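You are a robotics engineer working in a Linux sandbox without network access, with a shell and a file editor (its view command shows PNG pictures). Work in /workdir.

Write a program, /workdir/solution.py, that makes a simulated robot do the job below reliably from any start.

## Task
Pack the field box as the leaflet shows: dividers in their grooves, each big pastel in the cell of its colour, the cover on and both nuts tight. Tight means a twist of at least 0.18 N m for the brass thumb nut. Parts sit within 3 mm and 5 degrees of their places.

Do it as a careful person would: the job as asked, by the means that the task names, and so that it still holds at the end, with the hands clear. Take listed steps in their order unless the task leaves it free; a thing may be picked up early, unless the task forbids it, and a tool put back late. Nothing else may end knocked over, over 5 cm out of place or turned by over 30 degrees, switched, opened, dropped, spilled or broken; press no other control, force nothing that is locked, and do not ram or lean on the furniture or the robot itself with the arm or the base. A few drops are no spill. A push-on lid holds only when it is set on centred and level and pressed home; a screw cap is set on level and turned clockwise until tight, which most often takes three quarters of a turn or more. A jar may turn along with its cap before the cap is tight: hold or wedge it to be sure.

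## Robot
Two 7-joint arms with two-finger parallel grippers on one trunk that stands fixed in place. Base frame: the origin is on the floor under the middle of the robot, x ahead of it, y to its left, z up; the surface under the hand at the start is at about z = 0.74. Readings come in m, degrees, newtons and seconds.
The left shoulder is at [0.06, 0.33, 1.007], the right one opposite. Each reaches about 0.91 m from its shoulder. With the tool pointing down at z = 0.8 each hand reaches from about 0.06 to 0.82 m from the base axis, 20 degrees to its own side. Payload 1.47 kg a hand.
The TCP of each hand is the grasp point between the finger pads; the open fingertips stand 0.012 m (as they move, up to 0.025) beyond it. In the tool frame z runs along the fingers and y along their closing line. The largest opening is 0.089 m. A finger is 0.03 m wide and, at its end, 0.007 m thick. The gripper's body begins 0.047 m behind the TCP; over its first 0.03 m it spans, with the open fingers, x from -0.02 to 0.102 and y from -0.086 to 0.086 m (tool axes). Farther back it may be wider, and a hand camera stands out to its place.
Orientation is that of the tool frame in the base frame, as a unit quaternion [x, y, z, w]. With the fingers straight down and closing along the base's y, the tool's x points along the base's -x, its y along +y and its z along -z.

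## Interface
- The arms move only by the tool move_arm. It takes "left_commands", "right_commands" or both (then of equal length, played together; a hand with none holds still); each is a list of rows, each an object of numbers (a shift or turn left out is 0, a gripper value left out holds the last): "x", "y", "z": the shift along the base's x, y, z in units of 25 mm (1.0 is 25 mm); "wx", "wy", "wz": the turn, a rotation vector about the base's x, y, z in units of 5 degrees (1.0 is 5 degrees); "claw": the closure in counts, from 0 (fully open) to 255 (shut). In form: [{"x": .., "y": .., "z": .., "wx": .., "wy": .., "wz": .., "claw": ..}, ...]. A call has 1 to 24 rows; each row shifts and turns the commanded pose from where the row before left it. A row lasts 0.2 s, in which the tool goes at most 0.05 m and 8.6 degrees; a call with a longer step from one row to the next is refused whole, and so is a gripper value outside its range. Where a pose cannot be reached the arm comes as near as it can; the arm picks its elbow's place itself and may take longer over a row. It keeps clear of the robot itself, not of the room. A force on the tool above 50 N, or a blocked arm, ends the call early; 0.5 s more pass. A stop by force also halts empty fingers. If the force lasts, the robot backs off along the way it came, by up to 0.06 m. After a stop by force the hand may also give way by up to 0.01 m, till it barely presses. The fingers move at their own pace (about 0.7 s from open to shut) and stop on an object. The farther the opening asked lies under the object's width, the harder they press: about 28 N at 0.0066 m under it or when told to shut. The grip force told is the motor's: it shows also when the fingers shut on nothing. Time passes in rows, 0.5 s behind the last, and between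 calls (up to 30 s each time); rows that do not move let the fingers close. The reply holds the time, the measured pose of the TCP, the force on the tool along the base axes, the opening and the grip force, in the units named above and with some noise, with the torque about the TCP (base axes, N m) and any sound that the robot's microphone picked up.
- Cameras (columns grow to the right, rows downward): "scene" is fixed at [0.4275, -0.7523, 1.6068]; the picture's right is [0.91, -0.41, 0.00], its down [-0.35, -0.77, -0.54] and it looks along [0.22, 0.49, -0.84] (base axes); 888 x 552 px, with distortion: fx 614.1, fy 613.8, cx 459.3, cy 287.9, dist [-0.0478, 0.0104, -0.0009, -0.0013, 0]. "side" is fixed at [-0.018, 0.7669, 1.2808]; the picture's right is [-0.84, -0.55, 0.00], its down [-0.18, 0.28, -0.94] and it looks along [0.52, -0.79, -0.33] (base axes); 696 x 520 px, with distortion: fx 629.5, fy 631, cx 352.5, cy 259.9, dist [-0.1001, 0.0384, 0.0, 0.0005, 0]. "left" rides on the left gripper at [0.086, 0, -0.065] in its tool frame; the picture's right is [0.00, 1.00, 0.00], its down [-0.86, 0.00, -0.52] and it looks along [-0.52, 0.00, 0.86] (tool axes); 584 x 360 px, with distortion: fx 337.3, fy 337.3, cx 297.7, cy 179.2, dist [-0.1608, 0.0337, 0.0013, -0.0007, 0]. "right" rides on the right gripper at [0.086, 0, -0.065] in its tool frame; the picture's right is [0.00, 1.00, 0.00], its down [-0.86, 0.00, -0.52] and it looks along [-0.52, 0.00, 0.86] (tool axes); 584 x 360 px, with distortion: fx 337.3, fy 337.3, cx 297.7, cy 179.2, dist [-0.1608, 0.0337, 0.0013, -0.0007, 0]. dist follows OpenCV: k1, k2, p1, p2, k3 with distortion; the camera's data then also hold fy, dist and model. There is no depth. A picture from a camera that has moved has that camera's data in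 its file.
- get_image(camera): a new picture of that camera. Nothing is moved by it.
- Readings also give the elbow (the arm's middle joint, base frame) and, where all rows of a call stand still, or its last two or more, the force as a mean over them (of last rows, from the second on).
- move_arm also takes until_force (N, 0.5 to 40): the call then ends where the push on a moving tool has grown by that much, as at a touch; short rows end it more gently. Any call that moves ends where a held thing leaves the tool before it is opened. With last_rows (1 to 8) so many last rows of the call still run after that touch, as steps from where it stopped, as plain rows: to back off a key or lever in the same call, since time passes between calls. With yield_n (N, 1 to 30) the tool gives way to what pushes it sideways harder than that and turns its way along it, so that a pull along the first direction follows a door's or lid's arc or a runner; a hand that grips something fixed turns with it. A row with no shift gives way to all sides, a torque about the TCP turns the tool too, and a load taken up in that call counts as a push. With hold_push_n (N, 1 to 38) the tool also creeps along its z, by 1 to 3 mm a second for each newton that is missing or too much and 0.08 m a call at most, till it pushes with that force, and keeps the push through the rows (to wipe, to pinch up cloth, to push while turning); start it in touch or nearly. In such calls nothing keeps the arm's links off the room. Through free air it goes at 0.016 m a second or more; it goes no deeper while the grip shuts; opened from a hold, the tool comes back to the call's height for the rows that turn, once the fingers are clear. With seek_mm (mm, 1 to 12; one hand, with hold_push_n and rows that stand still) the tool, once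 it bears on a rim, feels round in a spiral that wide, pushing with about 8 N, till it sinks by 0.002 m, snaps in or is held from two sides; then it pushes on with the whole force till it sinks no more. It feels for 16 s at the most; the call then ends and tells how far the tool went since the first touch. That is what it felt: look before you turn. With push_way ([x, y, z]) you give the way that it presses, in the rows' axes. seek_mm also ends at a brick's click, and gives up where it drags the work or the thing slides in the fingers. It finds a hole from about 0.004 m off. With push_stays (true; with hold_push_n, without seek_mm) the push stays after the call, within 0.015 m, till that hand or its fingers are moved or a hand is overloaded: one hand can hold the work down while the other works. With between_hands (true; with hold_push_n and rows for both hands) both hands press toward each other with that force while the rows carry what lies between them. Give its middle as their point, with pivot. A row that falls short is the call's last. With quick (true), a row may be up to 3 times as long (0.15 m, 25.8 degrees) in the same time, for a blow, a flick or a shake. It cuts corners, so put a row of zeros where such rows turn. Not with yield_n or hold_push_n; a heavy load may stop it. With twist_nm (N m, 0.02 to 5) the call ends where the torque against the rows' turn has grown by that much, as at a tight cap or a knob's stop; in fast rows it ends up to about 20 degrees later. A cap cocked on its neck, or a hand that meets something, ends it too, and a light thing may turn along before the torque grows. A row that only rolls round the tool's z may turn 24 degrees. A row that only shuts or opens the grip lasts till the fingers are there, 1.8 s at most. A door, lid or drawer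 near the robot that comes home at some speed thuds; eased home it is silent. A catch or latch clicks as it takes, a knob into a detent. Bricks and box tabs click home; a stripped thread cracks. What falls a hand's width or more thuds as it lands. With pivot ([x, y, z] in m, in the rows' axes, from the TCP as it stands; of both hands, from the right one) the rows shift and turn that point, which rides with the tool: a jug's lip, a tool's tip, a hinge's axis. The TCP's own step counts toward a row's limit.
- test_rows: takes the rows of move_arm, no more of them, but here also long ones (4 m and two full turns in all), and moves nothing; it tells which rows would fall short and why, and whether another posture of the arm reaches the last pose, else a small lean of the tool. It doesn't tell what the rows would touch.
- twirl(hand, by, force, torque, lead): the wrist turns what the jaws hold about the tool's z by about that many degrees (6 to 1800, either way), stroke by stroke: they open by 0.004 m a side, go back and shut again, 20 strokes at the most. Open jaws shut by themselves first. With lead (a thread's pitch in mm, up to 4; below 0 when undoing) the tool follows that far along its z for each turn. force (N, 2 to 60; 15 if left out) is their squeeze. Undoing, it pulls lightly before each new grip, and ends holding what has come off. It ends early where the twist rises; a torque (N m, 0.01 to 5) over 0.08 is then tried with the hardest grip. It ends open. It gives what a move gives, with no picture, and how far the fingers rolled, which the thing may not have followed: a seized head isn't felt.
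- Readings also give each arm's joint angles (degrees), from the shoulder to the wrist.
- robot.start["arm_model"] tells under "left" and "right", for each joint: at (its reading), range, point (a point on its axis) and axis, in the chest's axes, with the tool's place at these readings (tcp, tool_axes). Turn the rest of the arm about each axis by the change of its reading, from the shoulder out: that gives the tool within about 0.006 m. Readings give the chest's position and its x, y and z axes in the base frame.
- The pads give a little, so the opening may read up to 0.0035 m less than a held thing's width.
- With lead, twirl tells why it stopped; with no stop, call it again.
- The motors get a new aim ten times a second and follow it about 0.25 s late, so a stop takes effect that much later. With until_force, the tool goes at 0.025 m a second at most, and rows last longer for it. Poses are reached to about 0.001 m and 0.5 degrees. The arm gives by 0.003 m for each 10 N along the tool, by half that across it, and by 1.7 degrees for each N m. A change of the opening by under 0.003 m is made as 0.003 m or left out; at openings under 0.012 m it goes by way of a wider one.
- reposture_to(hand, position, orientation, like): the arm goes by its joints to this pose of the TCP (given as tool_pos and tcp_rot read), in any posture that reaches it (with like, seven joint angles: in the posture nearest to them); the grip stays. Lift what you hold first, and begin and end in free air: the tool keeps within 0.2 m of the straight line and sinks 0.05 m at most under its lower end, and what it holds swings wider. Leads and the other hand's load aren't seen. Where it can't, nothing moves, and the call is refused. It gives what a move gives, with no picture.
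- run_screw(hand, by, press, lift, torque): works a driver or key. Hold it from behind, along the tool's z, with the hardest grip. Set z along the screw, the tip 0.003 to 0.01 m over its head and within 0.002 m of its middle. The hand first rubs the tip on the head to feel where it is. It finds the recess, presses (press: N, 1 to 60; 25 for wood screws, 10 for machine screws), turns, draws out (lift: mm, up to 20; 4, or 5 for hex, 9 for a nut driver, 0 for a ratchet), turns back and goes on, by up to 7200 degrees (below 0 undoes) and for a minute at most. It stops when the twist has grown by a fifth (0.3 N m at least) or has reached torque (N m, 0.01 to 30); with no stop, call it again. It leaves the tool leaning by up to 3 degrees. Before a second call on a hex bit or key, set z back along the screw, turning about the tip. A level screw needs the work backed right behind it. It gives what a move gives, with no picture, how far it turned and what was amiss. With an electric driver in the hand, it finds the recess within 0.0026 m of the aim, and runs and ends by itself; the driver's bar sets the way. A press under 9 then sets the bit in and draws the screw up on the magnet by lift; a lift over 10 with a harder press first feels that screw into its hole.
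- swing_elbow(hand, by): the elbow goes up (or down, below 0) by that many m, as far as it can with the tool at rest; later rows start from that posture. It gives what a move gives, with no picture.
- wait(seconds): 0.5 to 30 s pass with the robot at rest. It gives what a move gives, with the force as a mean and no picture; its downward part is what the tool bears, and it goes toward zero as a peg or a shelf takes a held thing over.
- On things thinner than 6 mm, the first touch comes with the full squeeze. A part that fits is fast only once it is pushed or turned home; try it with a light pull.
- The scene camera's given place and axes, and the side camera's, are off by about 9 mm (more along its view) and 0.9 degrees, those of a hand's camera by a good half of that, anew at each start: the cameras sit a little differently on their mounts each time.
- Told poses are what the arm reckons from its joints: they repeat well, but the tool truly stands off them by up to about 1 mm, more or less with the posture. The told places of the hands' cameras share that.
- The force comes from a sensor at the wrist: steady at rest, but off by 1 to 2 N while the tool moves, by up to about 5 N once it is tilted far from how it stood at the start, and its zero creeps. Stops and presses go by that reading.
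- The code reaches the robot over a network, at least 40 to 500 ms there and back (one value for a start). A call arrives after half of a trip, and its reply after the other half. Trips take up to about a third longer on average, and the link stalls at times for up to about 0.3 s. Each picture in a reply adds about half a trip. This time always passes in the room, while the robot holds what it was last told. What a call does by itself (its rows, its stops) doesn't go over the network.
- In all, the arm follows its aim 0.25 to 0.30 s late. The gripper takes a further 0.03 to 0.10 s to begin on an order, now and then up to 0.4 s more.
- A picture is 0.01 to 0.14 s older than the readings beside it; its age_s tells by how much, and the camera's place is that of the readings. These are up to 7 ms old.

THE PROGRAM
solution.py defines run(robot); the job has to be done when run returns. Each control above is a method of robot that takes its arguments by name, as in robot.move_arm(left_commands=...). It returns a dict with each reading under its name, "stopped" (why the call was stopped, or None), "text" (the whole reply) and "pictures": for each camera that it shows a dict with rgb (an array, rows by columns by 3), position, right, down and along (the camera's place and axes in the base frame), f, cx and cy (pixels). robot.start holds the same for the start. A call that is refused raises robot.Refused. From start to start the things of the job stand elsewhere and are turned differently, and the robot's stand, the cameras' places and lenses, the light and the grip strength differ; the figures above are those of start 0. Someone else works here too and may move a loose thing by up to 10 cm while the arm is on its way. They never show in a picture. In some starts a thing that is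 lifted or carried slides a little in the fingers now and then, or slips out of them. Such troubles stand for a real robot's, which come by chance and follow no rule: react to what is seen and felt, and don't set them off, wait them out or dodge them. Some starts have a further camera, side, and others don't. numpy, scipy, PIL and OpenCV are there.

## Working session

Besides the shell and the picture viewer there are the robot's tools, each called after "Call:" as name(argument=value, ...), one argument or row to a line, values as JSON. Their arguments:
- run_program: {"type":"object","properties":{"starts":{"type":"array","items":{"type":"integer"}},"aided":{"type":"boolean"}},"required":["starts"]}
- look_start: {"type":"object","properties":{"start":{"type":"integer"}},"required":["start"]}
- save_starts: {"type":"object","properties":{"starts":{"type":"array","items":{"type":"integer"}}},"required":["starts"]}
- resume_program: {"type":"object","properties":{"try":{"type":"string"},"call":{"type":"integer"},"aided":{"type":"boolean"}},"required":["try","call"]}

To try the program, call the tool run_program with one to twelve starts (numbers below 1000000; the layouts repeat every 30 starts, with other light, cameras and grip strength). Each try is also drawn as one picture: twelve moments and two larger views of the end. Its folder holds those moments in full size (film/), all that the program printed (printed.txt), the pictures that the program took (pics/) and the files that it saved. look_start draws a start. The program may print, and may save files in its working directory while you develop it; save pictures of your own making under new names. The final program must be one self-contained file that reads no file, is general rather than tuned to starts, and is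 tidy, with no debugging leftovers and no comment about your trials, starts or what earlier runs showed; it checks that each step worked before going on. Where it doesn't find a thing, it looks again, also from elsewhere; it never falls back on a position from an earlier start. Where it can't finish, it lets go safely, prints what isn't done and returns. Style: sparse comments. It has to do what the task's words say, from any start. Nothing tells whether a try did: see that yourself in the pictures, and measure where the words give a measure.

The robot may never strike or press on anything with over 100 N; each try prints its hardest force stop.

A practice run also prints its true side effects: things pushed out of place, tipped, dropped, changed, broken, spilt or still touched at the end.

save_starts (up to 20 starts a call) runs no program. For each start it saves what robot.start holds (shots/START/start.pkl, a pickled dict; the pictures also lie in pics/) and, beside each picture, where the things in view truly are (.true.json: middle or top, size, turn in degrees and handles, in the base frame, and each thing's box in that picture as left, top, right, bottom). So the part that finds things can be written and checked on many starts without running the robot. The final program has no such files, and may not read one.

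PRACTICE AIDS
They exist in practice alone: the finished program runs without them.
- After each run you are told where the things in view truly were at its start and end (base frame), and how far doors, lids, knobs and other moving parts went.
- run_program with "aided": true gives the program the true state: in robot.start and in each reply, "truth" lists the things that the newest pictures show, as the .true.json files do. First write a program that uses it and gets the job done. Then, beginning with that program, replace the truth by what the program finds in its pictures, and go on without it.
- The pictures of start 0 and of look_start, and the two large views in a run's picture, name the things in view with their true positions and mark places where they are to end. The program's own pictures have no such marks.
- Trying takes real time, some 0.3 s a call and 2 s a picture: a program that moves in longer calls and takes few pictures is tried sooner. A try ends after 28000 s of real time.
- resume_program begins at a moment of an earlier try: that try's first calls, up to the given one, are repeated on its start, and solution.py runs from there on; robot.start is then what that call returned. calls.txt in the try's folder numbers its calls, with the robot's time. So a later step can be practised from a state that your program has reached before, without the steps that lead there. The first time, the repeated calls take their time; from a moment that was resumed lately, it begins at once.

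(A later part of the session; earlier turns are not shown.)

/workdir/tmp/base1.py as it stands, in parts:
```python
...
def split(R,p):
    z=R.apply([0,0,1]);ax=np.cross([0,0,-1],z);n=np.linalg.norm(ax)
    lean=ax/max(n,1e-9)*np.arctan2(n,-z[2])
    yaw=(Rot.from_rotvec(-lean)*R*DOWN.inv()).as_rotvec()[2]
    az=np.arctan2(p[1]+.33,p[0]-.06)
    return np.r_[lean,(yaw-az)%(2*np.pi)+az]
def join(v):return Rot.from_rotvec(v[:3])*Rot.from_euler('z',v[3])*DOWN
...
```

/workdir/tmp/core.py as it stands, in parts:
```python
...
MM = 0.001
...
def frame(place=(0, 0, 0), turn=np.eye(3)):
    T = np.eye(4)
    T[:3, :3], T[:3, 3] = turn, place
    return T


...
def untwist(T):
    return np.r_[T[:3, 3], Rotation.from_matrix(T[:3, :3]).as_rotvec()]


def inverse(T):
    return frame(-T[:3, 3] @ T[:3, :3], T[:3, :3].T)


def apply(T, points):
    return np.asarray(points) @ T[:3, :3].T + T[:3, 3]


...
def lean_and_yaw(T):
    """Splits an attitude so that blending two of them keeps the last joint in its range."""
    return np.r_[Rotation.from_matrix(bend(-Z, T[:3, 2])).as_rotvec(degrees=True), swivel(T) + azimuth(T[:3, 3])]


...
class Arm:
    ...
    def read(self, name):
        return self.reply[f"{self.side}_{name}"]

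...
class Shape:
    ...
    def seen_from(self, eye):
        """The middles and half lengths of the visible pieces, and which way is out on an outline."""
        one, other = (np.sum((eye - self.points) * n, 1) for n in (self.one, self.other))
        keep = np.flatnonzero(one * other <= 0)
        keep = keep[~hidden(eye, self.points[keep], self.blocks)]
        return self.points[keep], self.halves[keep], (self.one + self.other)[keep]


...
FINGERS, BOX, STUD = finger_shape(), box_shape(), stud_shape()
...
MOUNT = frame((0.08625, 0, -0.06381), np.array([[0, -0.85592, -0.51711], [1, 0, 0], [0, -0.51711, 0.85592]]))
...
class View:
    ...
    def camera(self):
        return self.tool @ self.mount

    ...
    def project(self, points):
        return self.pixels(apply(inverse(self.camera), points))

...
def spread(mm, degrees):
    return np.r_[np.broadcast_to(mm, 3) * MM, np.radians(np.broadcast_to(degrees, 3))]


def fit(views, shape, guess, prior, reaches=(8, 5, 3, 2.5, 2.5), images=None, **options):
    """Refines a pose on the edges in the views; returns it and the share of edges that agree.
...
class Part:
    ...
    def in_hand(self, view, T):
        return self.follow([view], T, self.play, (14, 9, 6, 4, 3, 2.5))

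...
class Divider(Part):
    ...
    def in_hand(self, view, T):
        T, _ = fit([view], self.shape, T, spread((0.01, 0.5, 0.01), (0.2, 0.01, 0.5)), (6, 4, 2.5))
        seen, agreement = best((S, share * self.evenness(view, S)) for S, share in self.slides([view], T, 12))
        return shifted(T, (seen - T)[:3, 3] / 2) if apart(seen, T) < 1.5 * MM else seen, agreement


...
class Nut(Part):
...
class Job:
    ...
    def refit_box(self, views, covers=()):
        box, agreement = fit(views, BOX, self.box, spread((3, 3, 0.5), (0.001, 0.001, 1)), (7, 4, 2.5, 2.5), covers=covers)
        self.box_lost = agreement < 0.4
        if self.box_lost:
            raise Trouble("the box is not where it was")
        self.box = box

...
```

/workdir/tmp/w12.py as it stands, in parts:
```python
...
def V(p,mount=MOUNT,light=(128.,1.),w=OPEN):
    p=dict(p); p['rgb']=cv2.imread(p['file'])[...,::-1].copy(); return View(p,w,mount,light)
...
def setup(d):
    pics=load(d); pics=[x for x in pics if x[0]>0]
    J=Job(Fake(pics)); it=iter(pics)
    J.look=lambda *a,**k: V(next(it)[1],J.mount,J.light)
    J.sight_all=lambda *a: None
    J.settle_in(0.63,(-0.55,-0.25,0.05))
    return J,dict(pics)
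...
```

```bash
cd /workdir; cmp solution.py tmp/solution_v7.py; ls runs/041_start302; ls runs/041_start302/pics | wc -l; ls runs/041_start302/pics | tail -5; grep -n "twirl" runs/041_start302/calls.txt | cut -c1-160; sed -n 1,5p runs/041_start302/calls.txt | cut -c1-200; cat tmp/w15.py | head -60
```

```text
calls.txt
film
film.png
pics
printed.txt
solution.py
306
942_right.png
945_right.json
945_right.png
952_right.json
952_right.png
1026:1026 1652.1 s twirl
1028:1028 1702.8 s twirl
1030:1030 1753.3 s twirl
1032:1032 1766.8 s twirl
1288:1288 2190.5 s twirl
1290:1290 2242.3 s twirl
1292:1292 2294.7 s twirl
1294:1294 2308.6 s twirl
1 3.5 s move_arm
2 4.7 s move_arm
3 8.4 s reposture_to
4 11.8 s move_arm
5 12.1 s get_image
from w12 import *
import core
d='/workdir/runs/'+sys.argv[1]
pics=[x for x in load(d) if x[0]>0]
J=Job(Fake(pics)); it=iter(pics); seen=[]
def look(*a,**k):
    n,p=next(it); seen.append(n); return V(p,J.mount,J.light)
J.look=look
J.settle_in(0.63,(-0.55,-0.25,0.05))
print('light',J.light,seen)
def O(T): return None if T is None else (np.round(T[:3,3]*1e3,1).tolist(),round(heading(T[:3,0]),1))
for p in J.parts: print(p.name,O(p.pose))
_s=J.sight
def sight(p,views,c,r):
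    ok=_s(p,views,c,r)
    if p is J.long[0]:
        print('sight',seen[-len(views):],r,p.strayed is not None,ok,O(p.pose))
        if p.strayed is None:
            for T,s in J.candidates(p,views,c,r)[:3]:
                S,q=p.measure(views,T,J.ground); print('    cand',O(T),round(s,2),O(S),round(q,2))
    return ok
J.sight=sight
for _ in range(2):
    try: J.locate(J.long[0]); break
    except Trouble as t: print(t); J.recover=None
print(seen)
ims=[cv2.imread(dict(pics)[n]['file']) for n in (seen[1],*seen[12:15])]
cv2.imwrite('/workdir/tmp/m.png',np.vstack([np.hstack(ims[:2]),np.hstack(ims[2:])]))
```

View /workdir/runs/041_start302/film.png

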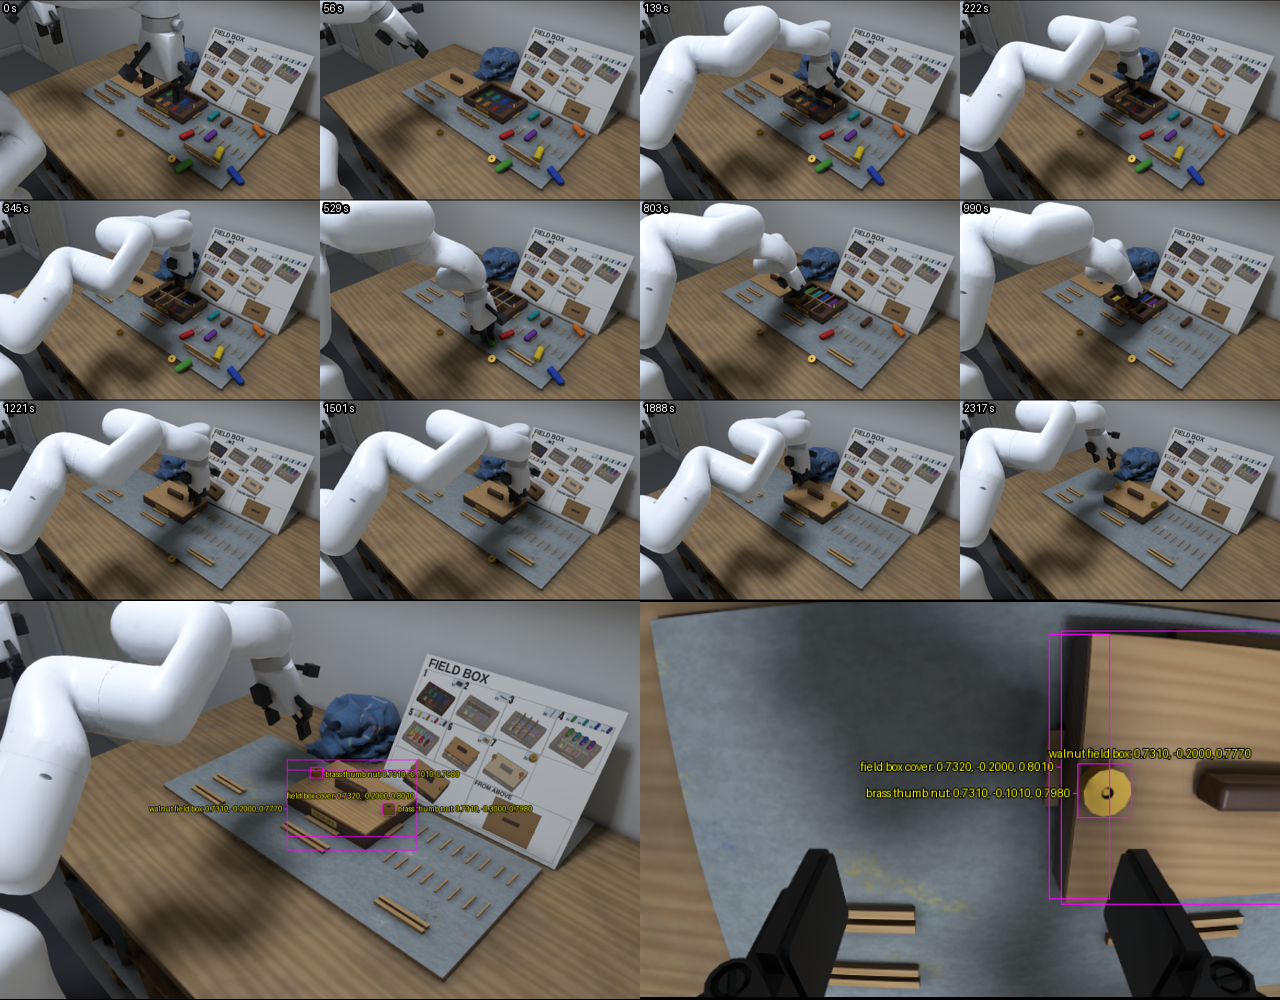

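```bash
cd /workdir; cat tmp/w12.py | head -40; awk '$2>1090 && $4!="move_arm" && $4!="wait"' runs/041_start302/calls.txt | awk '{printf "%s:%s(%s) ", $1,$4,int($2)}'; echo; awk '$1>=655 && $1<=760' runs/041_start302/calls.txt | awk '{printf "%s:%s ", $1,substr($4,1,1)}'
```

```text
import sys,json,glob,os
sys.path.insert(0,'/workdir/tmp')
from core import *
def load(d):
    out=[]
    for f in sorted(glob.glob(d+'/pics/*_right.json')):
        n=int(os.path.basename(f).split('_')[0]); p=json.load(open(f)); p['file']=f[:-4]+'png'; out.append((n,p))
    return out
def V(p,mount=MOUNT,light=(128.,1.),w=OPEN):
    p=dict(p); p['rgb']=cv2.imread(p['file'])[...,::-1].copy(); return View(p,w,mount,light)
class Fake:
    def __init__(s,pics):
        s.start={f'{h}_{k}':v for h in('left','right') for k,v in(('tool_pos',[0,0,1]),('tcp_rot',[0,1,0,0]),('gripper_width',OPEN))}
def setup(d):
    pics=load(d); pics=[x for x in pics if x[0]>0]
    J=Job(Fake(pics)); it=iter(pics)
    J.look=lambda *a,**k: V(next(it)[1],J.mount,J.light)
    J.sight_all=lambda *a: None
    J.settle_in(0.63,(-0.55,-0.25,0.05))
    return J,dict(pics)
if __name__=='__main__':
    J,pics=setup('/workdir/runs/034_start219')
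    print(J.box[:3,3],[p.colour for p in J.pastels])
    for p in J.dividers: p.pose=J.box@p.target; p.done=True
    for a,b in ((569,571),(584,586),(592,594)):
        views=[V(pics[n],J.mount,J.light) for n in (a,b)]
        J.refit_box(views)
        for p in J.pastels[4:]:
            t=J.box@p.target
            fits=[p.follow(views,t@frame(y*MM*Y),p.room,(9,6,4,3,2.5),covers=J.covers(p)) for y in (0,-4,4,-8,8)]
            print(a,b,p.colour,[(np.round(untwist(inverse(t)@T)[:2]*1e3,1).tolist(),round(q,2)) for T,q in fits] if p.colour=='brown' else np.round(untwist(inverse(t)@best(fits)[0])[:2]*1e3,1))
        ims=[]
        for v in views:
            im=cv2.resize(np.clip(v.rgb[...,::-1]*1.6,0,255).astype(np.uint8),None,fx=4,fy=4,interpolation=cv2.INTER_CUBIC)
            p=J.pastels[-1]
            for T,c in ((J.box@p.target,(0,255,0)),(J.box@p.target@frame(6*MM*Y),(255,0,255))):
                pts,_,_=p.shape.seen_from(apply(inverse(T),v.camera[:3,3]))
                for u in v.project(apply(T,pts)): cv2.circle(im,tuple(np.int32(u*4+1.5)),2,c,-1)
            u=np.int32(v.project(T[:3,3])*4); im=np.pad(im,((400,400),(400,400),(0,0))); ims.append(im[u[1]+400-320:u[1]+400+320,u[0]+400-150:u[0]+400+150])
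        cv2.imwrite('/workdir/tmp/b%d.png'%a,np.hstack(ims))
675:get_image(1092) 677:get_image(1095) 679:get_image(1098) 681:get_image(1100) 683:get_image(1104) 685:get_image(1106) 688:get_image(1110) 696:get_image(1125) 707:get_image(1143) 709:get_image(1145) 711:get_image(1149) 713:get_image(1151) 716:get_image(1156) 723:get_image(1169) 805:get_image(1283) 807:get_image(1285) 810:get_image(1291) 817:get_image(1303) 882:get_image(1397) 884:get_image(1399) 887:get_image(1405) 894:get_image(1417) 970:get_image(1525) 972:get_image(1527) 975:get_image(1533) 982:get_image(1545) 1026:twirl(1652) 1028:twirl(1702) 1030:twirl(1753) 1032:twirl(1766) 1036:get_image(1772) 1038:get_image(1775) 1040:get_image(1778) 1042:get_image(1781) 1045:get_image(1786) 1058:get_image(1812) 1060:get_image(1814) 1063:get_image(1820) 1070:get_image(1833) 1149:get_image(1943) 1151:get_image(1945) 1154:get_image(1950) 1161:get_image(1962) 1231:get_image(2064) 1233:get_image(2066) 1236:get_image(2072) 1243:get_image(2083) 1288:twirl(2190) 1290:twirl(2242) 1292:twirl(2294) 1294:twirl(2308) 1298:get_image(2314) 1300:get_image(2316) 
655:m 656:m 657:m 658:m 659:m 660:m 661:m 662:m 663:m 664:m 665:m 666:m 667:m 668:m 669:m 670:m 671:g 672:m 673:g 674:m 675:g 676:m 677:g 678:m 679:g 680:m 681:g 682:m 683:g 684:m 685:g 686:m 687:m 688:g 689:m 690:m 691:m 692:m 693:m 694:m 695:m 696:g 697:w 698:m 699:m 700:m 701:w 702:m 703:m 704:m 705:m 706:m 707:g 708:m 709:g 710:m 711:g 712:m 713:g 714:m 715:m 716:g 717:m 718:m 719:m 720:m 721:m 722:m 723:g 724:w 725:m 726:m 727:m 728:m 729:m 730:m 731:w 732:m 733:m 734:m 735:m 736:m 737:w 738:m 739:m 740:m 741:m 742:m 743:w 744:m 745:m 746:m 747:m 748:w 749:m 750:m 751:m 752:m 753:m 754:m 755:m 756:m 757:m 758:m 759:w 760:m 
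```

```bash
cd /workdir/tmp; cat > w26.py <<'EOF'
from w12 import *
def F(T):
    v = untwist(T); return '[%s|%s]' % (' '.join('%5.1f' % x for x in v[:3] * 1e3), ' '.join('%5.1f' % x for x in np.degrees(v[3:])))
J,pics=setup('/workdir/runs/041_start302')
print('box',J.box[:3,3],'mount',F(inverse(MOUNT)@J.mount))
J.refit_box([V(pics[n],J.mount,J.light) for n in (679,681)]); print('box',J.box[:3,3])
ims=[]
for n,k in ((723,0),(817,0),(894,0),(982,0),(1070,1),(1161,1),(1243,1)):
    v=V(pics[n],J.mount,J.light,25.7*MM); nut=Nut('nut',frame((0,(-100,100)[k]*MM,13.5*MM)))
    held=inverse(nut.holds[0].tool)
    T,q=nut.in_hand(v,v.tool@held)
    S,qs=fit([v],STUD,J.box@nut.target,spread((1,1,.01),.001),(8,5,3,2.5),covers=[(T,nut.bulk)])
    print(n,'tool',np.round(v.tool[:3,3]*1e3,1),np.round(lean_and_yaw(v.tool),1),'held',F(inverse(v.tool@held)@T),'%.2f'%q,'stud',np.round(S[:3,3]*1e3,1),'%.2f'%qs)
    im=cv2.resize(np.uint8(np.clip(v.rgb[...,::-1]*1.3,0,255)),None,fx=3,fy=3,interpolation=cv2.INTER_CUBIC)
    for sh,P,c in ((nut.shape,T,(0,255,0)),(STUD,S,(255,0,255))):
        pts,_,_=sh.seen_from(apply(inverse(P),v.camera[:3,3]))
        for u in v.project(apply(P,pts)): cv2.circle(im,tuple(np.int32(u*3+1)),1,c,-1)
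    u=np.int32(v.project(T[:3,3])*3); ims.append(im[u[1]-380:u[1]+140,u[0]-170:u[0]+170])
ims.append(ims[0]*0)
cv2.imwrite('a.png',np.vstack([np.hstack(ims[:4]),np.hstack(ims[4:])]))
EOF
python3 w26.py
```

```text
box [ 0.73124028 -0.19986983  0.78323442] mount [ -4.3   6.3  -8.4| -0.4   0.3  -0.2]Traceback (most recent call last):
  File "/workdir/tmp/w26.py", line 6, in <module>
    J.refit_box([V(pics[n],J.mount,J.light) for n in (679,681)]); print('box',J.box[:3,3])
                   ~~~~^^^
KeyError: 679
```

View /workdir/tmp/a.png

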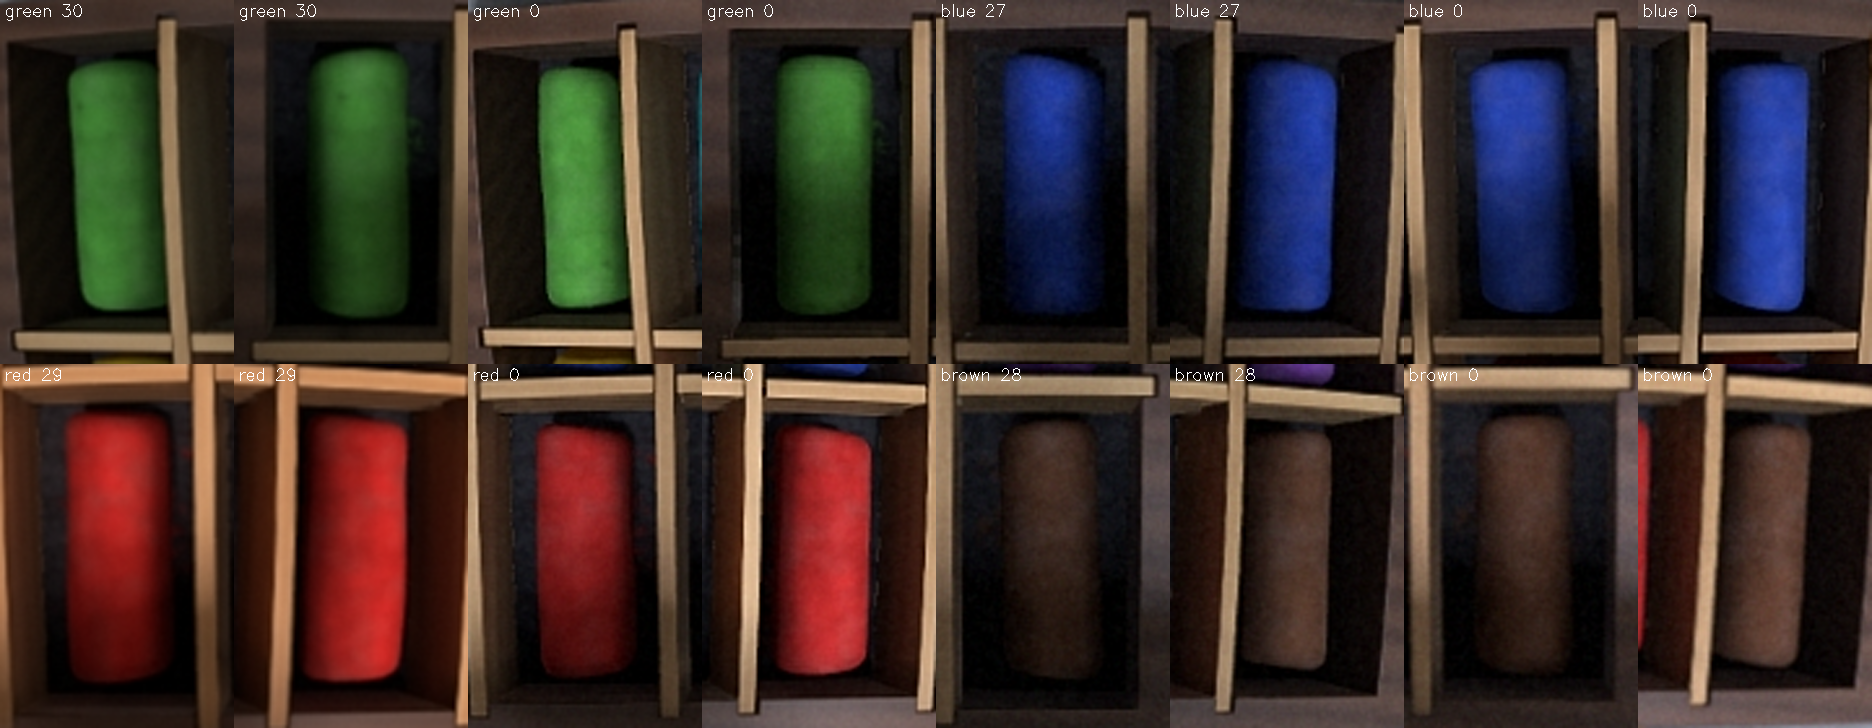

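```bash
cd /workdir; ls runs/041_start302/pics | grep png | sed 's/_right.png//' | sort -n | tr '\n' ' '; echo; awk '$4=="get_image"{printf "%s ",$1}' runs/041_start302/calls.txt; echo; cat runs/041_start302/pics/952_right.json
```

```text
000 000_left.png 000_scene.png 000_side.png 006 009 011 014 016 019 021 024 027 030 032 035 041 043 047 062 093 095 097 099 103 117 174 176 179 181 184 197 228 230 232 234 238 251 322 325 327 329 332 346 348 351 360 367 369 371 374 377 385 394 396 413 415 418 420 423 431 440 442 460 462 464 466 469 477 485 487 489 491 494 502 510 512 539 541 543 545 548 562 564 567 575 582 584 606 608 610 612 615 624 631 633 648 650 666 668 670 672 675 683 693 695 724 726 728 730 732 735 737 739 742 750 761 763 765 767 770 778 861 864 867 874 940 942 945 952 1030 1032 1035 1042 1098 1100 1102 1104 1107 1121 1123 1126 1133 1213 1215 1218 1225 1296 1298 1301 1308 1365 1367 
5 7 9 11 13 15 17 19 21 23 25 27 31 33 36 48 74 76 78 80 83 95 147 149 151 153 156 168 196 198 200 202 205 217 285 287 289 291 294 307 309 312 320 327 329 331 333 336 344 352 354 371 373 375 377 380 388 396 398 415 417 419 421 424 432 439 441 443 445 448 456 463 465 491 493 495 497 500 513 515 518 526 533 535 556 558 560 562 565 573 580 582 597 599 614 616 618 620 623 631 640 642 671 673 675 677 679 681 683 685 688 696 707 709 711 713 716 723 805 807 810 817 882 884 887 894 970 972 975 982 1036 1038 1040 1042 1045 1058 1060 1063 1070 1149 1151 1154 1161 1231 1233 1236 1243 1298 1300 
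{"position": [0.8151, -0.3218, 0.9158], "right": [-0.2619, -0.9651, 0.0046], "down": [-0.8259, 0.2266, 0.5162], "along": [-0.4992, 0.1315, -0.8564], "f": 337.3, "cx": 297.7, "cy": 179.2, "fy": 337.3, "dist": [-0.1608, 0.0337, 0.0013, -0.0007, 0], "model": "radial", "age_s": 0.03}
```

```bash
cd /workdir/tmp; python3 - <<'EOF'
s=open('w26.py').read()
s=s.replace("print('box',J.box[:3,3],'mount'","calls=[int(l.split()[0]) for l in open('/workdir/runs/041_start302/calls.txt') if 'get_image' in l]; print(len(calls),len(pics)); pics=dict(zip(calls,[pics[k] for k in sorted(pics)]))\nprint('box',J.box[:3,3],'mount'")
open('w26.py','w').write(s)
EOF
python3 w26.py
```

```text
149 149
box [ 0.73124028 -0.19986983  0.78323442] mount [ -4.3   6.3  -8.4| -0.4   0.3  -0.2]
box [ 0.73126192 -0.19995465  0.78314478]
723 tool [ 730.9 -299.2  852.9] [ -0.4  -0.3   0.  -15.2] held [ -0.3   0.0   0.0|  0.0   0.0   0.0] 0.92 stud [ 731.2 -299.6  796.6] 0.94
817 tool [ 732.1 -300.1  853.2] [  0.1   0.    0.  -15.2] held [ -1.2  -0.0   0.0|  0.0   0.0  -0.0] 0.95 stud [ 731.3 -299.5  796.6] 0.92
894 tool [ 731.8 -299.5  851.9] [ -0.3   0.    0.  -15.2] held [ -1.8  -0.0   0.0| -0.0   0.0   0.0] 0.79 stud [ 731.2 -299.5  796.6] 0.92
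982 tool [ 732.2 -299.4  852.7] [ -0.   -0.6   0.  -15.1] held [ -1.0  -0.0   0.0| -0.0   0.0  -0.0] 0.90 stud [ 731.3 -299.4  796.6] 0.94
1070 tool [ 733.3 -100.1  853.7] [ 0.2 -0.3  0.   0.1] held [ -0.9   0.0   0.0|  0.0   0.0  -0.0] 0.93 stud [ 731.9 -100.9  796.6] 0.93
1161 tool [ 734.2 -101.1  853. ] [-0.1 -0.5  0.  -0.1] held [ -1.7  -0.0   0.0|  0.0   0.0   0.0] 0.91 stud [ 731.8 -101.4  796.6] 0.89
1243 tool [ 733.4 -101.3  853.5] [-0.3 -0.4  0.  -0.3] held [ -0.5  -0.0  -0.0|  0.0  -0.0   0.0] 0.89 stud [ 732.2 -101.3  796.6] 0.89
```

View /workdir/tmp/a.png

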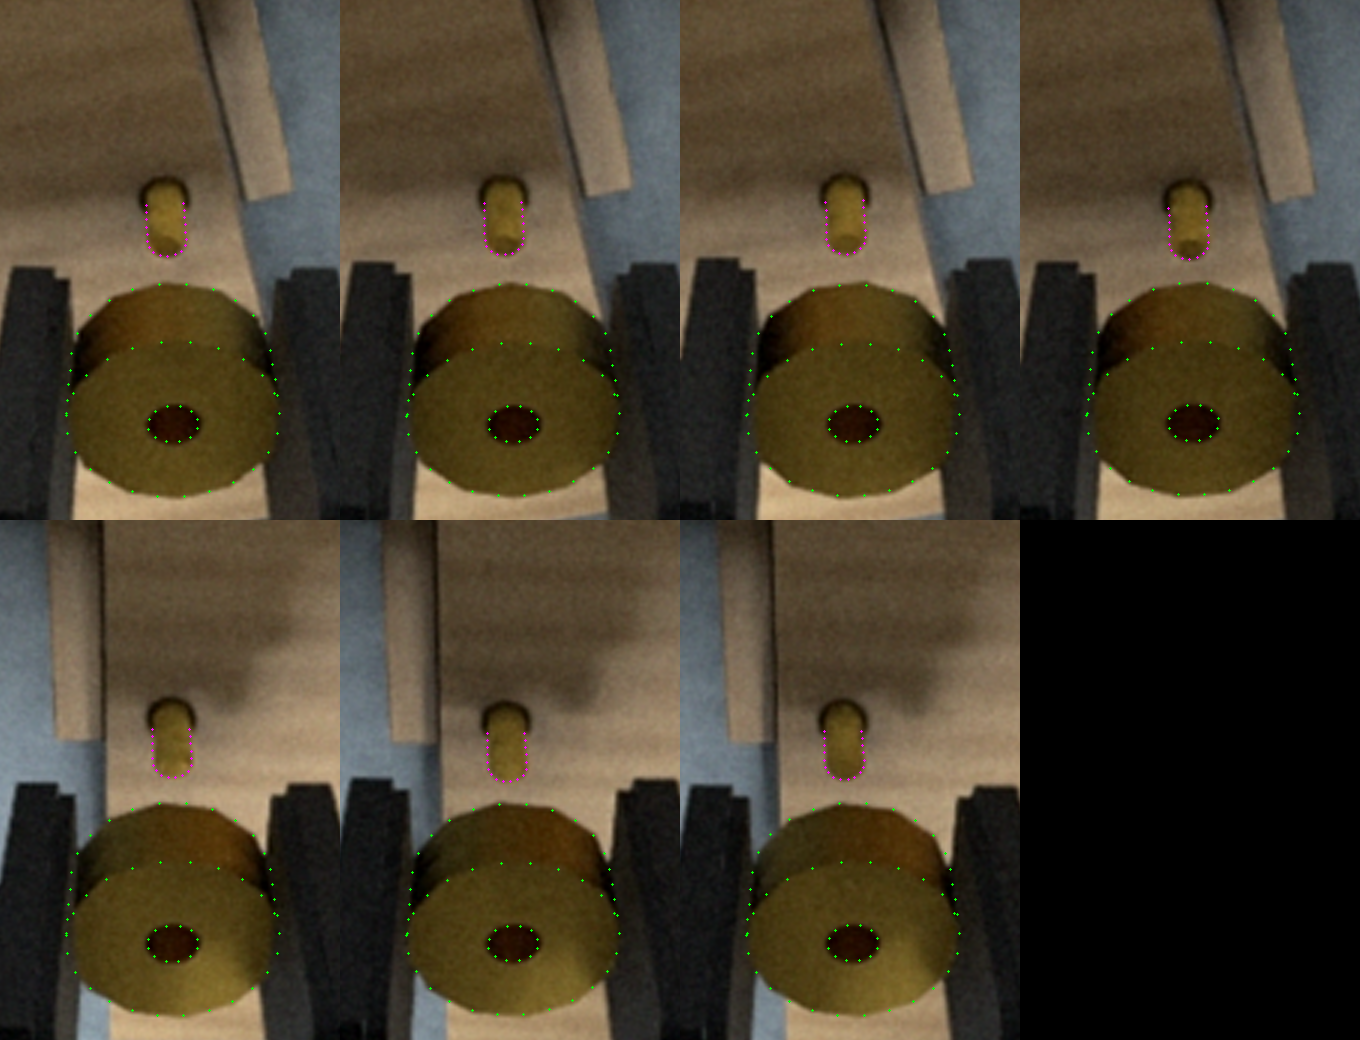

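```bash
cd /workdir; for f in runs/040_start*/log.txt runs/033_start*/log.txt; do echo "$f $(grep '^box' $f | cut -c1-22)"; awk '/^== nut/{f=1} f' $f | grep -E "held|stud|feel|steered" | cut -c1-130 | awk '/held/{print; next} /stud/{print; n=0; next} /feel/{n++; if(n<5)print}' ; done | head -150
```

```text
runs/040_start210/log.txt box (730.9 -200.0 784.
   held [0.7 -0.1 -0.0|0.0 -0.0 0.0] 0.87  ERR(0.6 0.2 0.4 y-24.1 tilt0)
   stud [0.3 0.5 0.0|-0.0 0.0 0.0] 0.92
    636 r feel [729.5 -300.1 826.0|-0.3 -0.4 -15.1] e [-0.1  0.5 11.8] [0. 0. 0.] F [0.1, 0.0, -0.2] w 24.0 TOUCH 
   held [-0.2 -0.1 -0.0|-0.0 0.0 -0.0] 0.96  ERR(0.1 0.3 -1.3 y0.2 tilt0)
   stud [-0.3 -0.5 0.0|-0.0 -0.0 0.0] 0.90
    673 r feel [729.4 -101.0 824.8|-0.1 -0.2 -0.3] e [-0.2  0.4 11. ] [0. 0. 0.] F [-0.2, 0.4, -2.7] w 26.0 TOUCH 
runs/040_start211/log.txt box (730.7 -199.4 784.
   held [0.1 -0.0 0.0|-0.0 0.0 0.0] 0.95  ERR(-0.0 0.0 -0.1 y1.1 tilt1)
   stud [0.1 0.6 0.0|0.0 -0.0 -0.0] 0.95
    520 r feel [731.2 -299.4 830.5|0.1 0.1 -14.9] e [0.7 0.  2.5] [0. 0. 0.] F [-0.2, 0.0, 0.2] w 25.9 TOUCH 
    526 r feel [730.4 -299.4 824.1|0.2 0.1 -14.9] e [ 0.2  0.  11.1] [ 0.1 -0.  -0. ] F [-0.1, 0.0, 0.9] w 25.9 TOUCH 
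   held [0.5 -0.0 -0.0|0.0 -0.0 0.0] 0.91  ERR(1.0 0.3 1.0 y41.8 tilt0)
   stud [-0.0 -0.6 -0.0|0.0 0.0 0.0] 0.94
    566 r feel [727.0 -100.3 825.4|-0.1 0.1 -0.2] e [-0.1  0.3 12. ] [-0.1  0.   0. ] F [0.9, 0.3, -1.3] w 25.9 TOUCH 
runs/040_start212/log.txt box (730.2 -199.2 783.
   held [0.3 -0.0 -0.0|-0.0 -0.0 -0.0] 0.93  ERR(-0.3 0.3 -0.8 y-33.9 tilt0)
   stud [0.3 0.4 -0.0|0.0 0.0 -0.0] 0.97
    548 r feel [729.9 -299.3 824.6|0.0 0.2 -14.9] e [ 0.2  0.1 11.7] [-0.1  0.   0. ] F [0.0, -0.2, 0.2] w 25.2 TOUCH 
    577 r feel [542.5 -361.8 781.9|14.1 -0.0 -90.2] e [ 0.2 -0.1  4.2] [ 0.   0.2 -0.2] F [0.4, -0.3, -0.6] w 23.9 TOUCH 
   held [0.4 -0.1 -0.0|0.0 0.0 -0.0] 0.92  ERR(-0.2 0.3 -0.1 y22.0 tilt0)
   stud [-0.1 -0.9 0.0|0.0 0.0 0.0] 0.93
    599 r feel [729.6 -100.7 824.6|0.0 -0.2 0.0] e [ 0.1  0.  11.8] [-0.1 -0.  -0. ] F [0.5, -0.5, 0.5] w 23.9 TOUCH 
runs/040_start215/log.txt box (731.1 -200.7 784.
   held [0.0 -0.0 0.0|-0.0 0.0 -0.0] 0.87  ERR(-0.4 -1.2 0.4 y4.9 tilt1)
   stud [0.2 0.5 -0.0|-0.0 0.0 -0.0] 0.94
    550 r feel [731.0 -300.8 824.9|-0.1 -0.1 -15.5] e [-0.2 -0.1 11. ] [0. 0. 0.] F [1.6, 0.4, 0.1] w 26.0 TOUCH 
   held [2.3 0.0 -0.0|0.0 0.0 0.0] 0.53  ERR(2.2 -1.1 3.4 y22.8 tilt2)
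   stud [-0.4 -0.3 0.0|0.0 -0.0 -0.0] 0.89
    581 r feel [728.3 -101.7 836.0|-0.0 -0.3 -0.1] e [-0.2  0.   6.3] [ 0.   0.1 -0. ] F [1.9, 0.7, 0.6] w 24.0 TOUCH 
    587 r feel [728.4 -101.8 835.8|-0.1 -0.5 -0.2] e [0.  0.1 6.1] [ 0.   0.1 -0. ] F [2.0, 0.4, 0.7] w 24.0 TOUCH 
    591 r feel [728.6 -100.7 835.8|-0.0 -0.5 -0.2] e [-0.1  0.   6.1] [0. 0. 0.] F [1.4, 0.8, 0.1] w 24.0 TOUCH 
    599 r feel [729.4 -102.4 835.2|0.2 -0.6 -0.6] e [ 0.  -0.1  5.5] [-0.  -0.1 -0. ] F [2.3, 0.7, 0.4] w 24.0 TOUCH 
runs/040_start216/log.txt box (731.4 -200.4 783.
   held [1.1 -0.0 -0.0|0.0 0.0 -0.0] 0.89  ERR(0.8 0.6 -1.2 y23.9 tilt1)
   stud [-0.0 0.6 0.0|-0.0 -0.0 0.0] 0.95
    781 r feel [729.2 -300.1 824.6|-0.1 -0.2 -15.1] e [-0.2  0.4 11.6] [0. 0. 0.] F [-0.1, 0.0, 0.4] w 24.0 TOUCH 
   held [-0.7 0.0 -0.0|-0.0 -0.0 0.0] 0.94  ERR(0.5 0.1 -0.9 y8.7 tilt0)
   stud [0.3 -0.5 -0.0|0.0 0.0 -0.0] 0.85
    824 r feel [731.7 -102.3 830.6|0.0 0.0 -0.1] e [-0.2  0.7  2.8] [0. 0. 0.] F [-0.2, 0.0, 0.1] w 25.5 TOUCH 
    830 r feel [732.2 -102.4 830.6|0.0 0.0 -0.1] e [0.  0.  2.8] [0. 0. 0.] F [-0.5, 0.2, 0.4] w 25.5 TOUCH 
    843 r feel [731.5 -101.5 823.6|-0.3 -0.3 -0.1] e [-0.3  0.2 10.8] [0. 0. 0.] F [-0.1, 0.7, -0.2] w 25.5 TOUCH 
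runs/040_start217/log.txt box (681.1 -249.9 784.
   held [-0.2 -0.0 -0.0|0.0 0.0 -0.0] 0.90  ERR(0.6 -0.2 -0.7 y6.2 tilt0)
   stud [-0.0 1.0 0.0|-0.0 0.0 0.0] 0.89
    542 r feel [681.4 -348.5 824.6|0.0 0.2 -15.1] e [ 0.2 -0.1 11.7] [-0.1  0.1  0. ] F [-0.5, -0.6, 0.1] w 25.6 TOUCH 
   held [-0.3 -0.0 -0.0|-0.0 0.0 0.0] 0.95  ERR(-0.3 -0.3 0.3 y-13.2 tilt0)
   stud [0.4 -0.3 -0.0|0.0 0.0 -0.0] 0.92
    581 r feel [682.2 -149.4 824.1|-0.3 0.3 0.2] e [-0.1 -0.2 11.5] [0. 0. 0.] F [0.9, -0.4, 0.1] w 24.0 TOUCH 
runs/040_start218/log.txt box (731.5 -199.4 785.
   held [-0.7 0.0 0.0|-0.0 0.0 0.0] 0.90  ERR(-0.0 0.9 -0.6 y-20.6 tilt0)
   stud [-0.1 0.4 0.0|0.0 -0.0 -0.0] 0.98
    632 r feel [731.9 -300.1 824.4|0.2 0.1 -15.7] e [-0.3  0.1 11. ] [-0.1  0.1 -0.1] F [-1.9, -0.8, 0.3] w 24.5 TOUCH 
   held [-0.2 -0.0 -0.0|0.0 0.0 -0.0] 0.94  ERR(0.2 0.8 0.6 y-23.9 tilt0)
   stud [-0.3 -0.3 0.0|-0.0 -0.0 0.0] 0.91
    673 r feel [730.6 -100.3 826.8|-0.3 -0.3 0.3] e [-0.1  0.1 11.5] [-0.1  0.1  0.1] F [0.6, -0.3, 0.1] w 23.9 TOUCH 
runs/040_start220/log.txt box (681.0 -250.9 784.
   held [-0.4 -0.0 0.0|0.0 0.0 -0.0] 0.95  ERR(-0.4 -0.9 -0.1 y17.3 tilt0)
   stud [0.1 0.8 -0.0|0.0 0.0 0.0] 0.95
    587 r feel [682.7 -350.3 831.7|0.1 -0.0 -15.2] e [ 0.4 -0.3  2.8] [0.  0.1 0. ] F [-1.3, -0.3, 0.0] w 24.1 TOUCH 
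    597 r feel [681.4 -350.6 825.6|0.4 -0.6 -15.2] e [ 0.1 -0.1 11.7] [-0.  -0.1 -0. ] F [-0.6, -0.2, 0.5] w 24.1 TOUCH 
   held [-0.4 -0.0 0.0|0.0 0.0 0.0] 0.92  ERR(-0.4 -1.1 -0.6 y37.8 tilt0)
   stud [0.1 -1.6 -0.0|0.0 0.0 0.0] 0.95
    635 r feel [681.8 -152.5 825.5|0.2 -0.1 -0.2] e [ 0.   0.  11.2] [-0.1  0.  -0. ] F [0.1, -0.1, 0.7] w 25.5 TOUCH 
runs/040_start227/log.txt box (680.6 -300.7 783.
   held [-0.4 -0.1 -0.0|0.0 -0.0 0.0] 0.88  ERR(-0.1 -0.4 -0.8 y22.7 tilt1)
   stud [0.5 0.6 -0.0|0.0 -0.0 -0.0] 0.99
    603 r feel [680.3 -400.7 824.6|0.3 -0.2 -30.9] e [-0.2  0.4 12. ] [0. 0. 0.] F [0.4, 0.1, 0.1] w 24.0 TOUCH 
   held [-0.3 -0.0 0.0|-0.0 0.0 0.0] 0.95  ERR(-0.2 0.5 -1.5 y8.6 tilt0)
   stud [-0.3 -0.1 0.0|-0.0 -0.0 0.0] 0.95
    643 r feel [680.2 -201.1 824.3|-0.2 -0.6 -15.4] e [-0.1  0.2 11.2] [0. 0. 0.] F [0.5, 0.4, -0.6] w 25.5 TOUCH 
runs/040_start228/log.txt box (730.5 -249.6 784.
   held [0.3 0.1 -0.0|-0.0 -0.0 0.0] 0.89  ERR(-0.2 0.3 -0.2 y-30.9 tilt1)
   stud [0.0 0.9 0.0|-0.0 0.0 -0.0] 0.84
    689 r feel [731.1 -349.0 825.4|0.1 0.1 -14.9] e [ 0.  -0.2 12. ] [ 0.1 -0.1 -0. ] F [-0.2, -0.6, -1.5] w 25.2 TOUCH 
   held [-0.3 0.1 -0.0|0.0 -0.0 0.0] 0.90  ERR(0.1 0.8 -0.5 y-8.8 tilt0)
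   stud [-0.2 0.4 0.0|-0.0 0.0 -0.0] 0.94
    726 r feel [730.0 -149.8 824.9|0.3 -0.2 0.1] e [-0.1 -0.3 11.8] [ 0.   0.  -0.1] F [0.1, -0.1, -0.5] w 25.5 TOUCH 
runs/040_start231/log.txt box (730.7 -200.3 784.
   held [0.2 -0.1 0.0|-0.0 0.0 -0.0] 0.84  ERR(-1.0 0.2 -1.5 y-21.3 tilt0)
   stud [0.4 0.6 -0.0|-0.0 0.0 0.0] 0.93
    746 r feel [729.8 -299.2 829.5|-0.1 0.4 -15.3] e [0.  0.4 1.7] [0. 0. 0.] F [0.5, -0.2, -0.9] w 24.1 TOUCH 
    759 r feel [729.3 -299.8 823.6|0.3 -0.0 -15.3] e [ 0.   0.2 10.8] [ 0.1 -0.   0. ] F [0.6, -0.1, -0.4] w 24.1 TOUCH 
   held [0.5 0.1 0.0|0.0 0.0 -0.0] 0.88  ERR(-0.7 0.4 -0.6 y21.8 tilt1)
   stud [-0.2 -0.6 0.0|-0.0 -0.0 -0.0] 0.90
    800 r feel [730.3 -100.9 825.0|0.1 -0.3 -0.3] e [-0.1  0.  11.4] [0. 0. 0.] F [0.7, -0.1, -0.4] w 24.1 TOUCH 
runs/040_start232/log.txt box (731.4 -199.9 784.
      592 STOP stopped in row 5 (right hand): the held thing left the tool; the commanded pose is now the measured one
   held [-0.1 -0.0 0.0|0.0 0.0 0.0] 0.91  ERR(-0.5 0.8 -0.9 y-22.1 tilt0)
   stud [0.2 0.3 -0.0|-0.0 0.0 -0.0] 0.93
    625 r feel [730.9 -300.0 831.6|-0.1 -0.5 -14.9] e [ 0.  -0.2  2.5] [0.1 0.1 0. ] F [-0.6, 0.6, 0.1] w 24.1 TOUCH 
    634 r feel [730.5 -299.7 825.0|-0.0 -0.3 -15.1] e [ 0.   0.5 10.9] [ 0.1  0.2 -0.1] F [-0.3, 1.1, -0.1] w 24.1 TOUCH 
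    665 r feel [542.4 -187.8 782.9|29.2 0.5 -89.9] e [-0.2  0.6  2.8] [0.1 0.1 0.2] F [0.0, 1.0, -0.1] w 24.1 TOUCH 
   held [0.4 -0.1 0.0|0.0 0.0 -0.0] 0.93  ERR(0.2 0.5 -0.2 y-8.0 tilt1)
   stud [-0.0 -0.8 -0.0|-0.0 0.0 0.0] 0.94
    687 r feel [730.3 -100.7 824.9|-0.1 -0.3 0.0] e [ 0.   0.4 11.5] [-0.1  0.  -0. ] F [0.1, 0.7, 0.8] w 25.7 TOUCH 
runs/033_start120/log.txt box (731.1 -199.8 784.
   held [-1.1 -0.1 -0.0|0.0 -0.0 -0.0] 0.93  ERR(-0.6 0.5 -0.7 y-32.3 tilt1)
   stud [0.5 0.6 -0.0|-0.0 0.0 -0.0] 0.95
    616 r feel [731.4 -300.3 824.9|-0.1 -0.1 -15.3] e [ 0.   0.1 11.5] [ 0.  -0.  -0.1] F [0.1, 0.1, -0.4] w 24.1 TOUCH 
   held [-0.2 -0.1 -0.0|0.0 0.0 -0.0] 0.96  ERR(-0.1 0.8 -0.3 y-1.1 tilt1)
   stud [0.2 -0.7 -0.0|0.0 0.0 -0.0] 0.94
    649 r feel [731.6 -101.2 824.3|0.0 0.0 -0.1] e [-0.1 -0.2 11.7] [-0.1  0.   0. ] F [0.7, 0.0, -0.6] w 26.1 TOUCH 
runs/033_start121/log.txt box (731.0 -198.9 784.
   held [0.2 0.1 -0.0|0.0 0.0 -0.0] 0.95  ERR(0.0 0.7 -0.5 y0.8 tilt0)
   stud [0.6 0.5 -0.0|-0.0 0.0 -0.0] 0.92
    630 r feel [730.4 -298.6 828.9|-0.0 -0.2 -15.2] e [ 0.2 -0.1  1.4] [-0.1  0.  -0. ] F [-1.3, -0.1, -0.9] w 25.9 TOUCH 
    636 r feel [729.6 -298.9 823.4|0.0 0.3 -14.6] e [ 0.1 -0.2 10.9] [0. 0. 0.] F [-1.2, -0.2, -0.2] w 25.9 TOUCH 
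   held [0.3 0.1 -0.0|-0.0 0.0 0.0] 0.93  ERR(0.8 -0.1 -0.6 y41.8 tilt0)
   stud [-0.0 -1.5 -0.0|0.0 0.0 -0.0] 0.96
    671 r feel [725.8 -100.6 824.7|-0.0 0.6 0.2] e [-0.1 -0.4 10.9] [-0.   0.1  0. ] F [-1.9, 0.2, -0.8] w 25.9 TOUCH 
runs/033_start122/log.txt box (731.1 -200.0 783.
    702 r feel [541.9 -360.4 780.4|13.9 0.1 -89.7] e [0.2 0.5 3.1] [-0.1  0.3  0.3] F [0.6, 0.0, 2.4] w 24.0 TOUCH 
   held [0.3 -0.1 -0.0|0.0 -0.0 -0.0] 0.92  ERR(0.4 -0.5 -2.1 y22.7 tilt0)
   stud [0.3 0.2 -0.0|-0.0 0.0 -0.0] 0.95
    724 r feel [730.9 -300.2 824.1|0.1 -0.2 -15.3] e [-0.1  0.  11.2] [-0.1  0.  -0. ] F [-0.7, -0.3, 1.2] w 24.0 TOUCH 
   held [-0.1 -0.0 0.0|-0.0 0.0 0.0] 0.92  ERR(-0.7 -0.6 -3.1 y-34.6 tilt0)
   stud [0.1 -0.7 -0.0|-0.0 0.0 0.0] 0.95
    758 r feel [731.4 -100.7 830.1|-0.0 -0.1 -0.1] e [-0.1  0.1  2.1] [0. 0. 0.] F [-1.0, 0.3, 0.7] w 25.6 TOUCH 
    764 r feel [730.4 -101.1 823.5|-0.1 0.0 -0.6] e [-0.2 -0.3 10.5] [-0.1  0.1 -0. ] F [-0.3, -0.2, -0.1] w 25.6 TOUCH 
runs/033_start125/log.txt box (731.5 -200.4 784.
   held [-0.3 0.0 -0.0|-0.0 0.0 -0.0] 0.91  ERR(-0.1 0.1 -1.3 y5.6 tilt1)
   stud [0.3 0.1 -0.0|0.0 0.0 0.0] 0.94
    684 r feel [731.7 -300.7 831.5|0.0 0.3 -15.4] e [0.9 0.8 2.9] [0. 0. 0.] F [-1.4, 0.3, 0.0] w 25.7 TOUCH 
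    700 r feel [730.7 -300.6 825.3|0.0 0.3 -15.4] e [-0.1  0.4 11.7] [0. 0. 0.] F [-1.5, 0.5, 0.1] w 25.7 TOUCH 
   held [-0.2 0.0 -0.0|0.0 -0.0 0.0] 0.95  ERR(0.1 -0.5 -0.6 y17.0 tilt0)
   stud [-0.6 -0.4 0.0|0.0 -0.0 -0.0] 0.95
    735 r feel [731.5 -101.0 824.3|-0.3 0.3 -0.3] e [-0.1  0.3 11.4] [0.  0.1 0.1] F [-1.3, 0.9, -1.4] w 23.9 TOUCH 
runs/033_start126/log.txt box (730.5 -199.8 783.
   held [0.6 -0.0 -0.0|0.0 -0.0 -0.0] 0.92  ERR(-0.3 0.2 -0.1 y14.9 tilt1)
   stud [0.3 0.5 -0.0|0.0 -0.0 0.0] 0.98
    637 r feel [729.9 -300.1 825.1|0.2 0.4 -15.1] e [ 0.2  0.  12. ] [0. 0. 0.] F [0.7, 0.0, -1.4] w 24.0 TOUCH 
   held [0.2 0.0 -0.0|-0.0 -0.0 0.0] 0.92  ERR(0.5 -0.3 -0.1 y7.5 tilt0)
   stud [0.1 -0.5 -0.0|0.0 0.0 0.0] 0.90
    671 r feel [730.6 -101.1 824.8|-0.1 0.2 -0.0] e [ 0.3  0.1 11.7] [-0.  -0.  -0.1] F [-0.4, -0.3, 0.8] w 25.6 TOUCH 
runs/033_start127/log.txt box (680.0 -249.6 783.
   held [-0.2 -0.0 -0.0|0.0 -0.0 0.0] 0.90  ERR(-0.7 0.8 -1.5 y6.2 tilt1)
   stud [0.1 1.4 0.0|-0.0 0.0 -0.0] 0.91
    705 r feel [680.5 -349.3 824.4|0.2 0.6 -15.3] e [-0.2 -0.1 11.3] [0.  0.1 0. ] F [-1.8, 0.0, 0.9] w 25.5 TOUCH 
   held [0.4 -0.0 -0.0|-0.0 -0.0 -0.0] 0.95  ERR(-0.5 -0.2 -1.0 y-12.8 tilt0)
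   stud [0.4 -0.5 -0.0|-0.0 0.0 0.0] 0.81
    750 r feel [680.0 -150.9 824.3|0.1 0.1 -0.2] e [ 0.1  0.2 11.8] [-0.1  0.1  0.1] F [-0.1, 0.4, 0.2] w 25.2 TOUCH 
runs/033_start128/log.txt box (730.3 -200.2 782.
   held [-0.3 0.0 0.0|0.0 0.0 -0.0] 0.83  ERR(-0.7 -0.0 -2.1 y-23.6 tilt0)
   stud [-0.3 1.8 0.0|-0.0 0.0 0.0] 0.91
    730 r feel [730.1 -299.5 822.9|0.2 -0.1 -15.2] e [-0.4  0.  11.9] [0.  0.1 0. ] F [0.1, 0.5, 0.5] w 24.0 TOUCH 
   held [1.1 0.1 -0.0|-0.0 0.0 -0.0] 0.89  ERR(-0.0 -0.9 -3.0 y-22.2 tilt0)
   stud [-0.9 0.4 0.0|-0.0 -0.0 -0.0] 0.96
    768 r feel [729.6 -100.7 823.3|0.3 -0.0 -0.2] e [ 0.1 -0.3 12. ] [-0.1  0.  -0. ] F [0.7, 0.3, 0.5] w 24.0 TOUCH 
runs/033_start130/log.txt box (681.1 -250.6 783.
```

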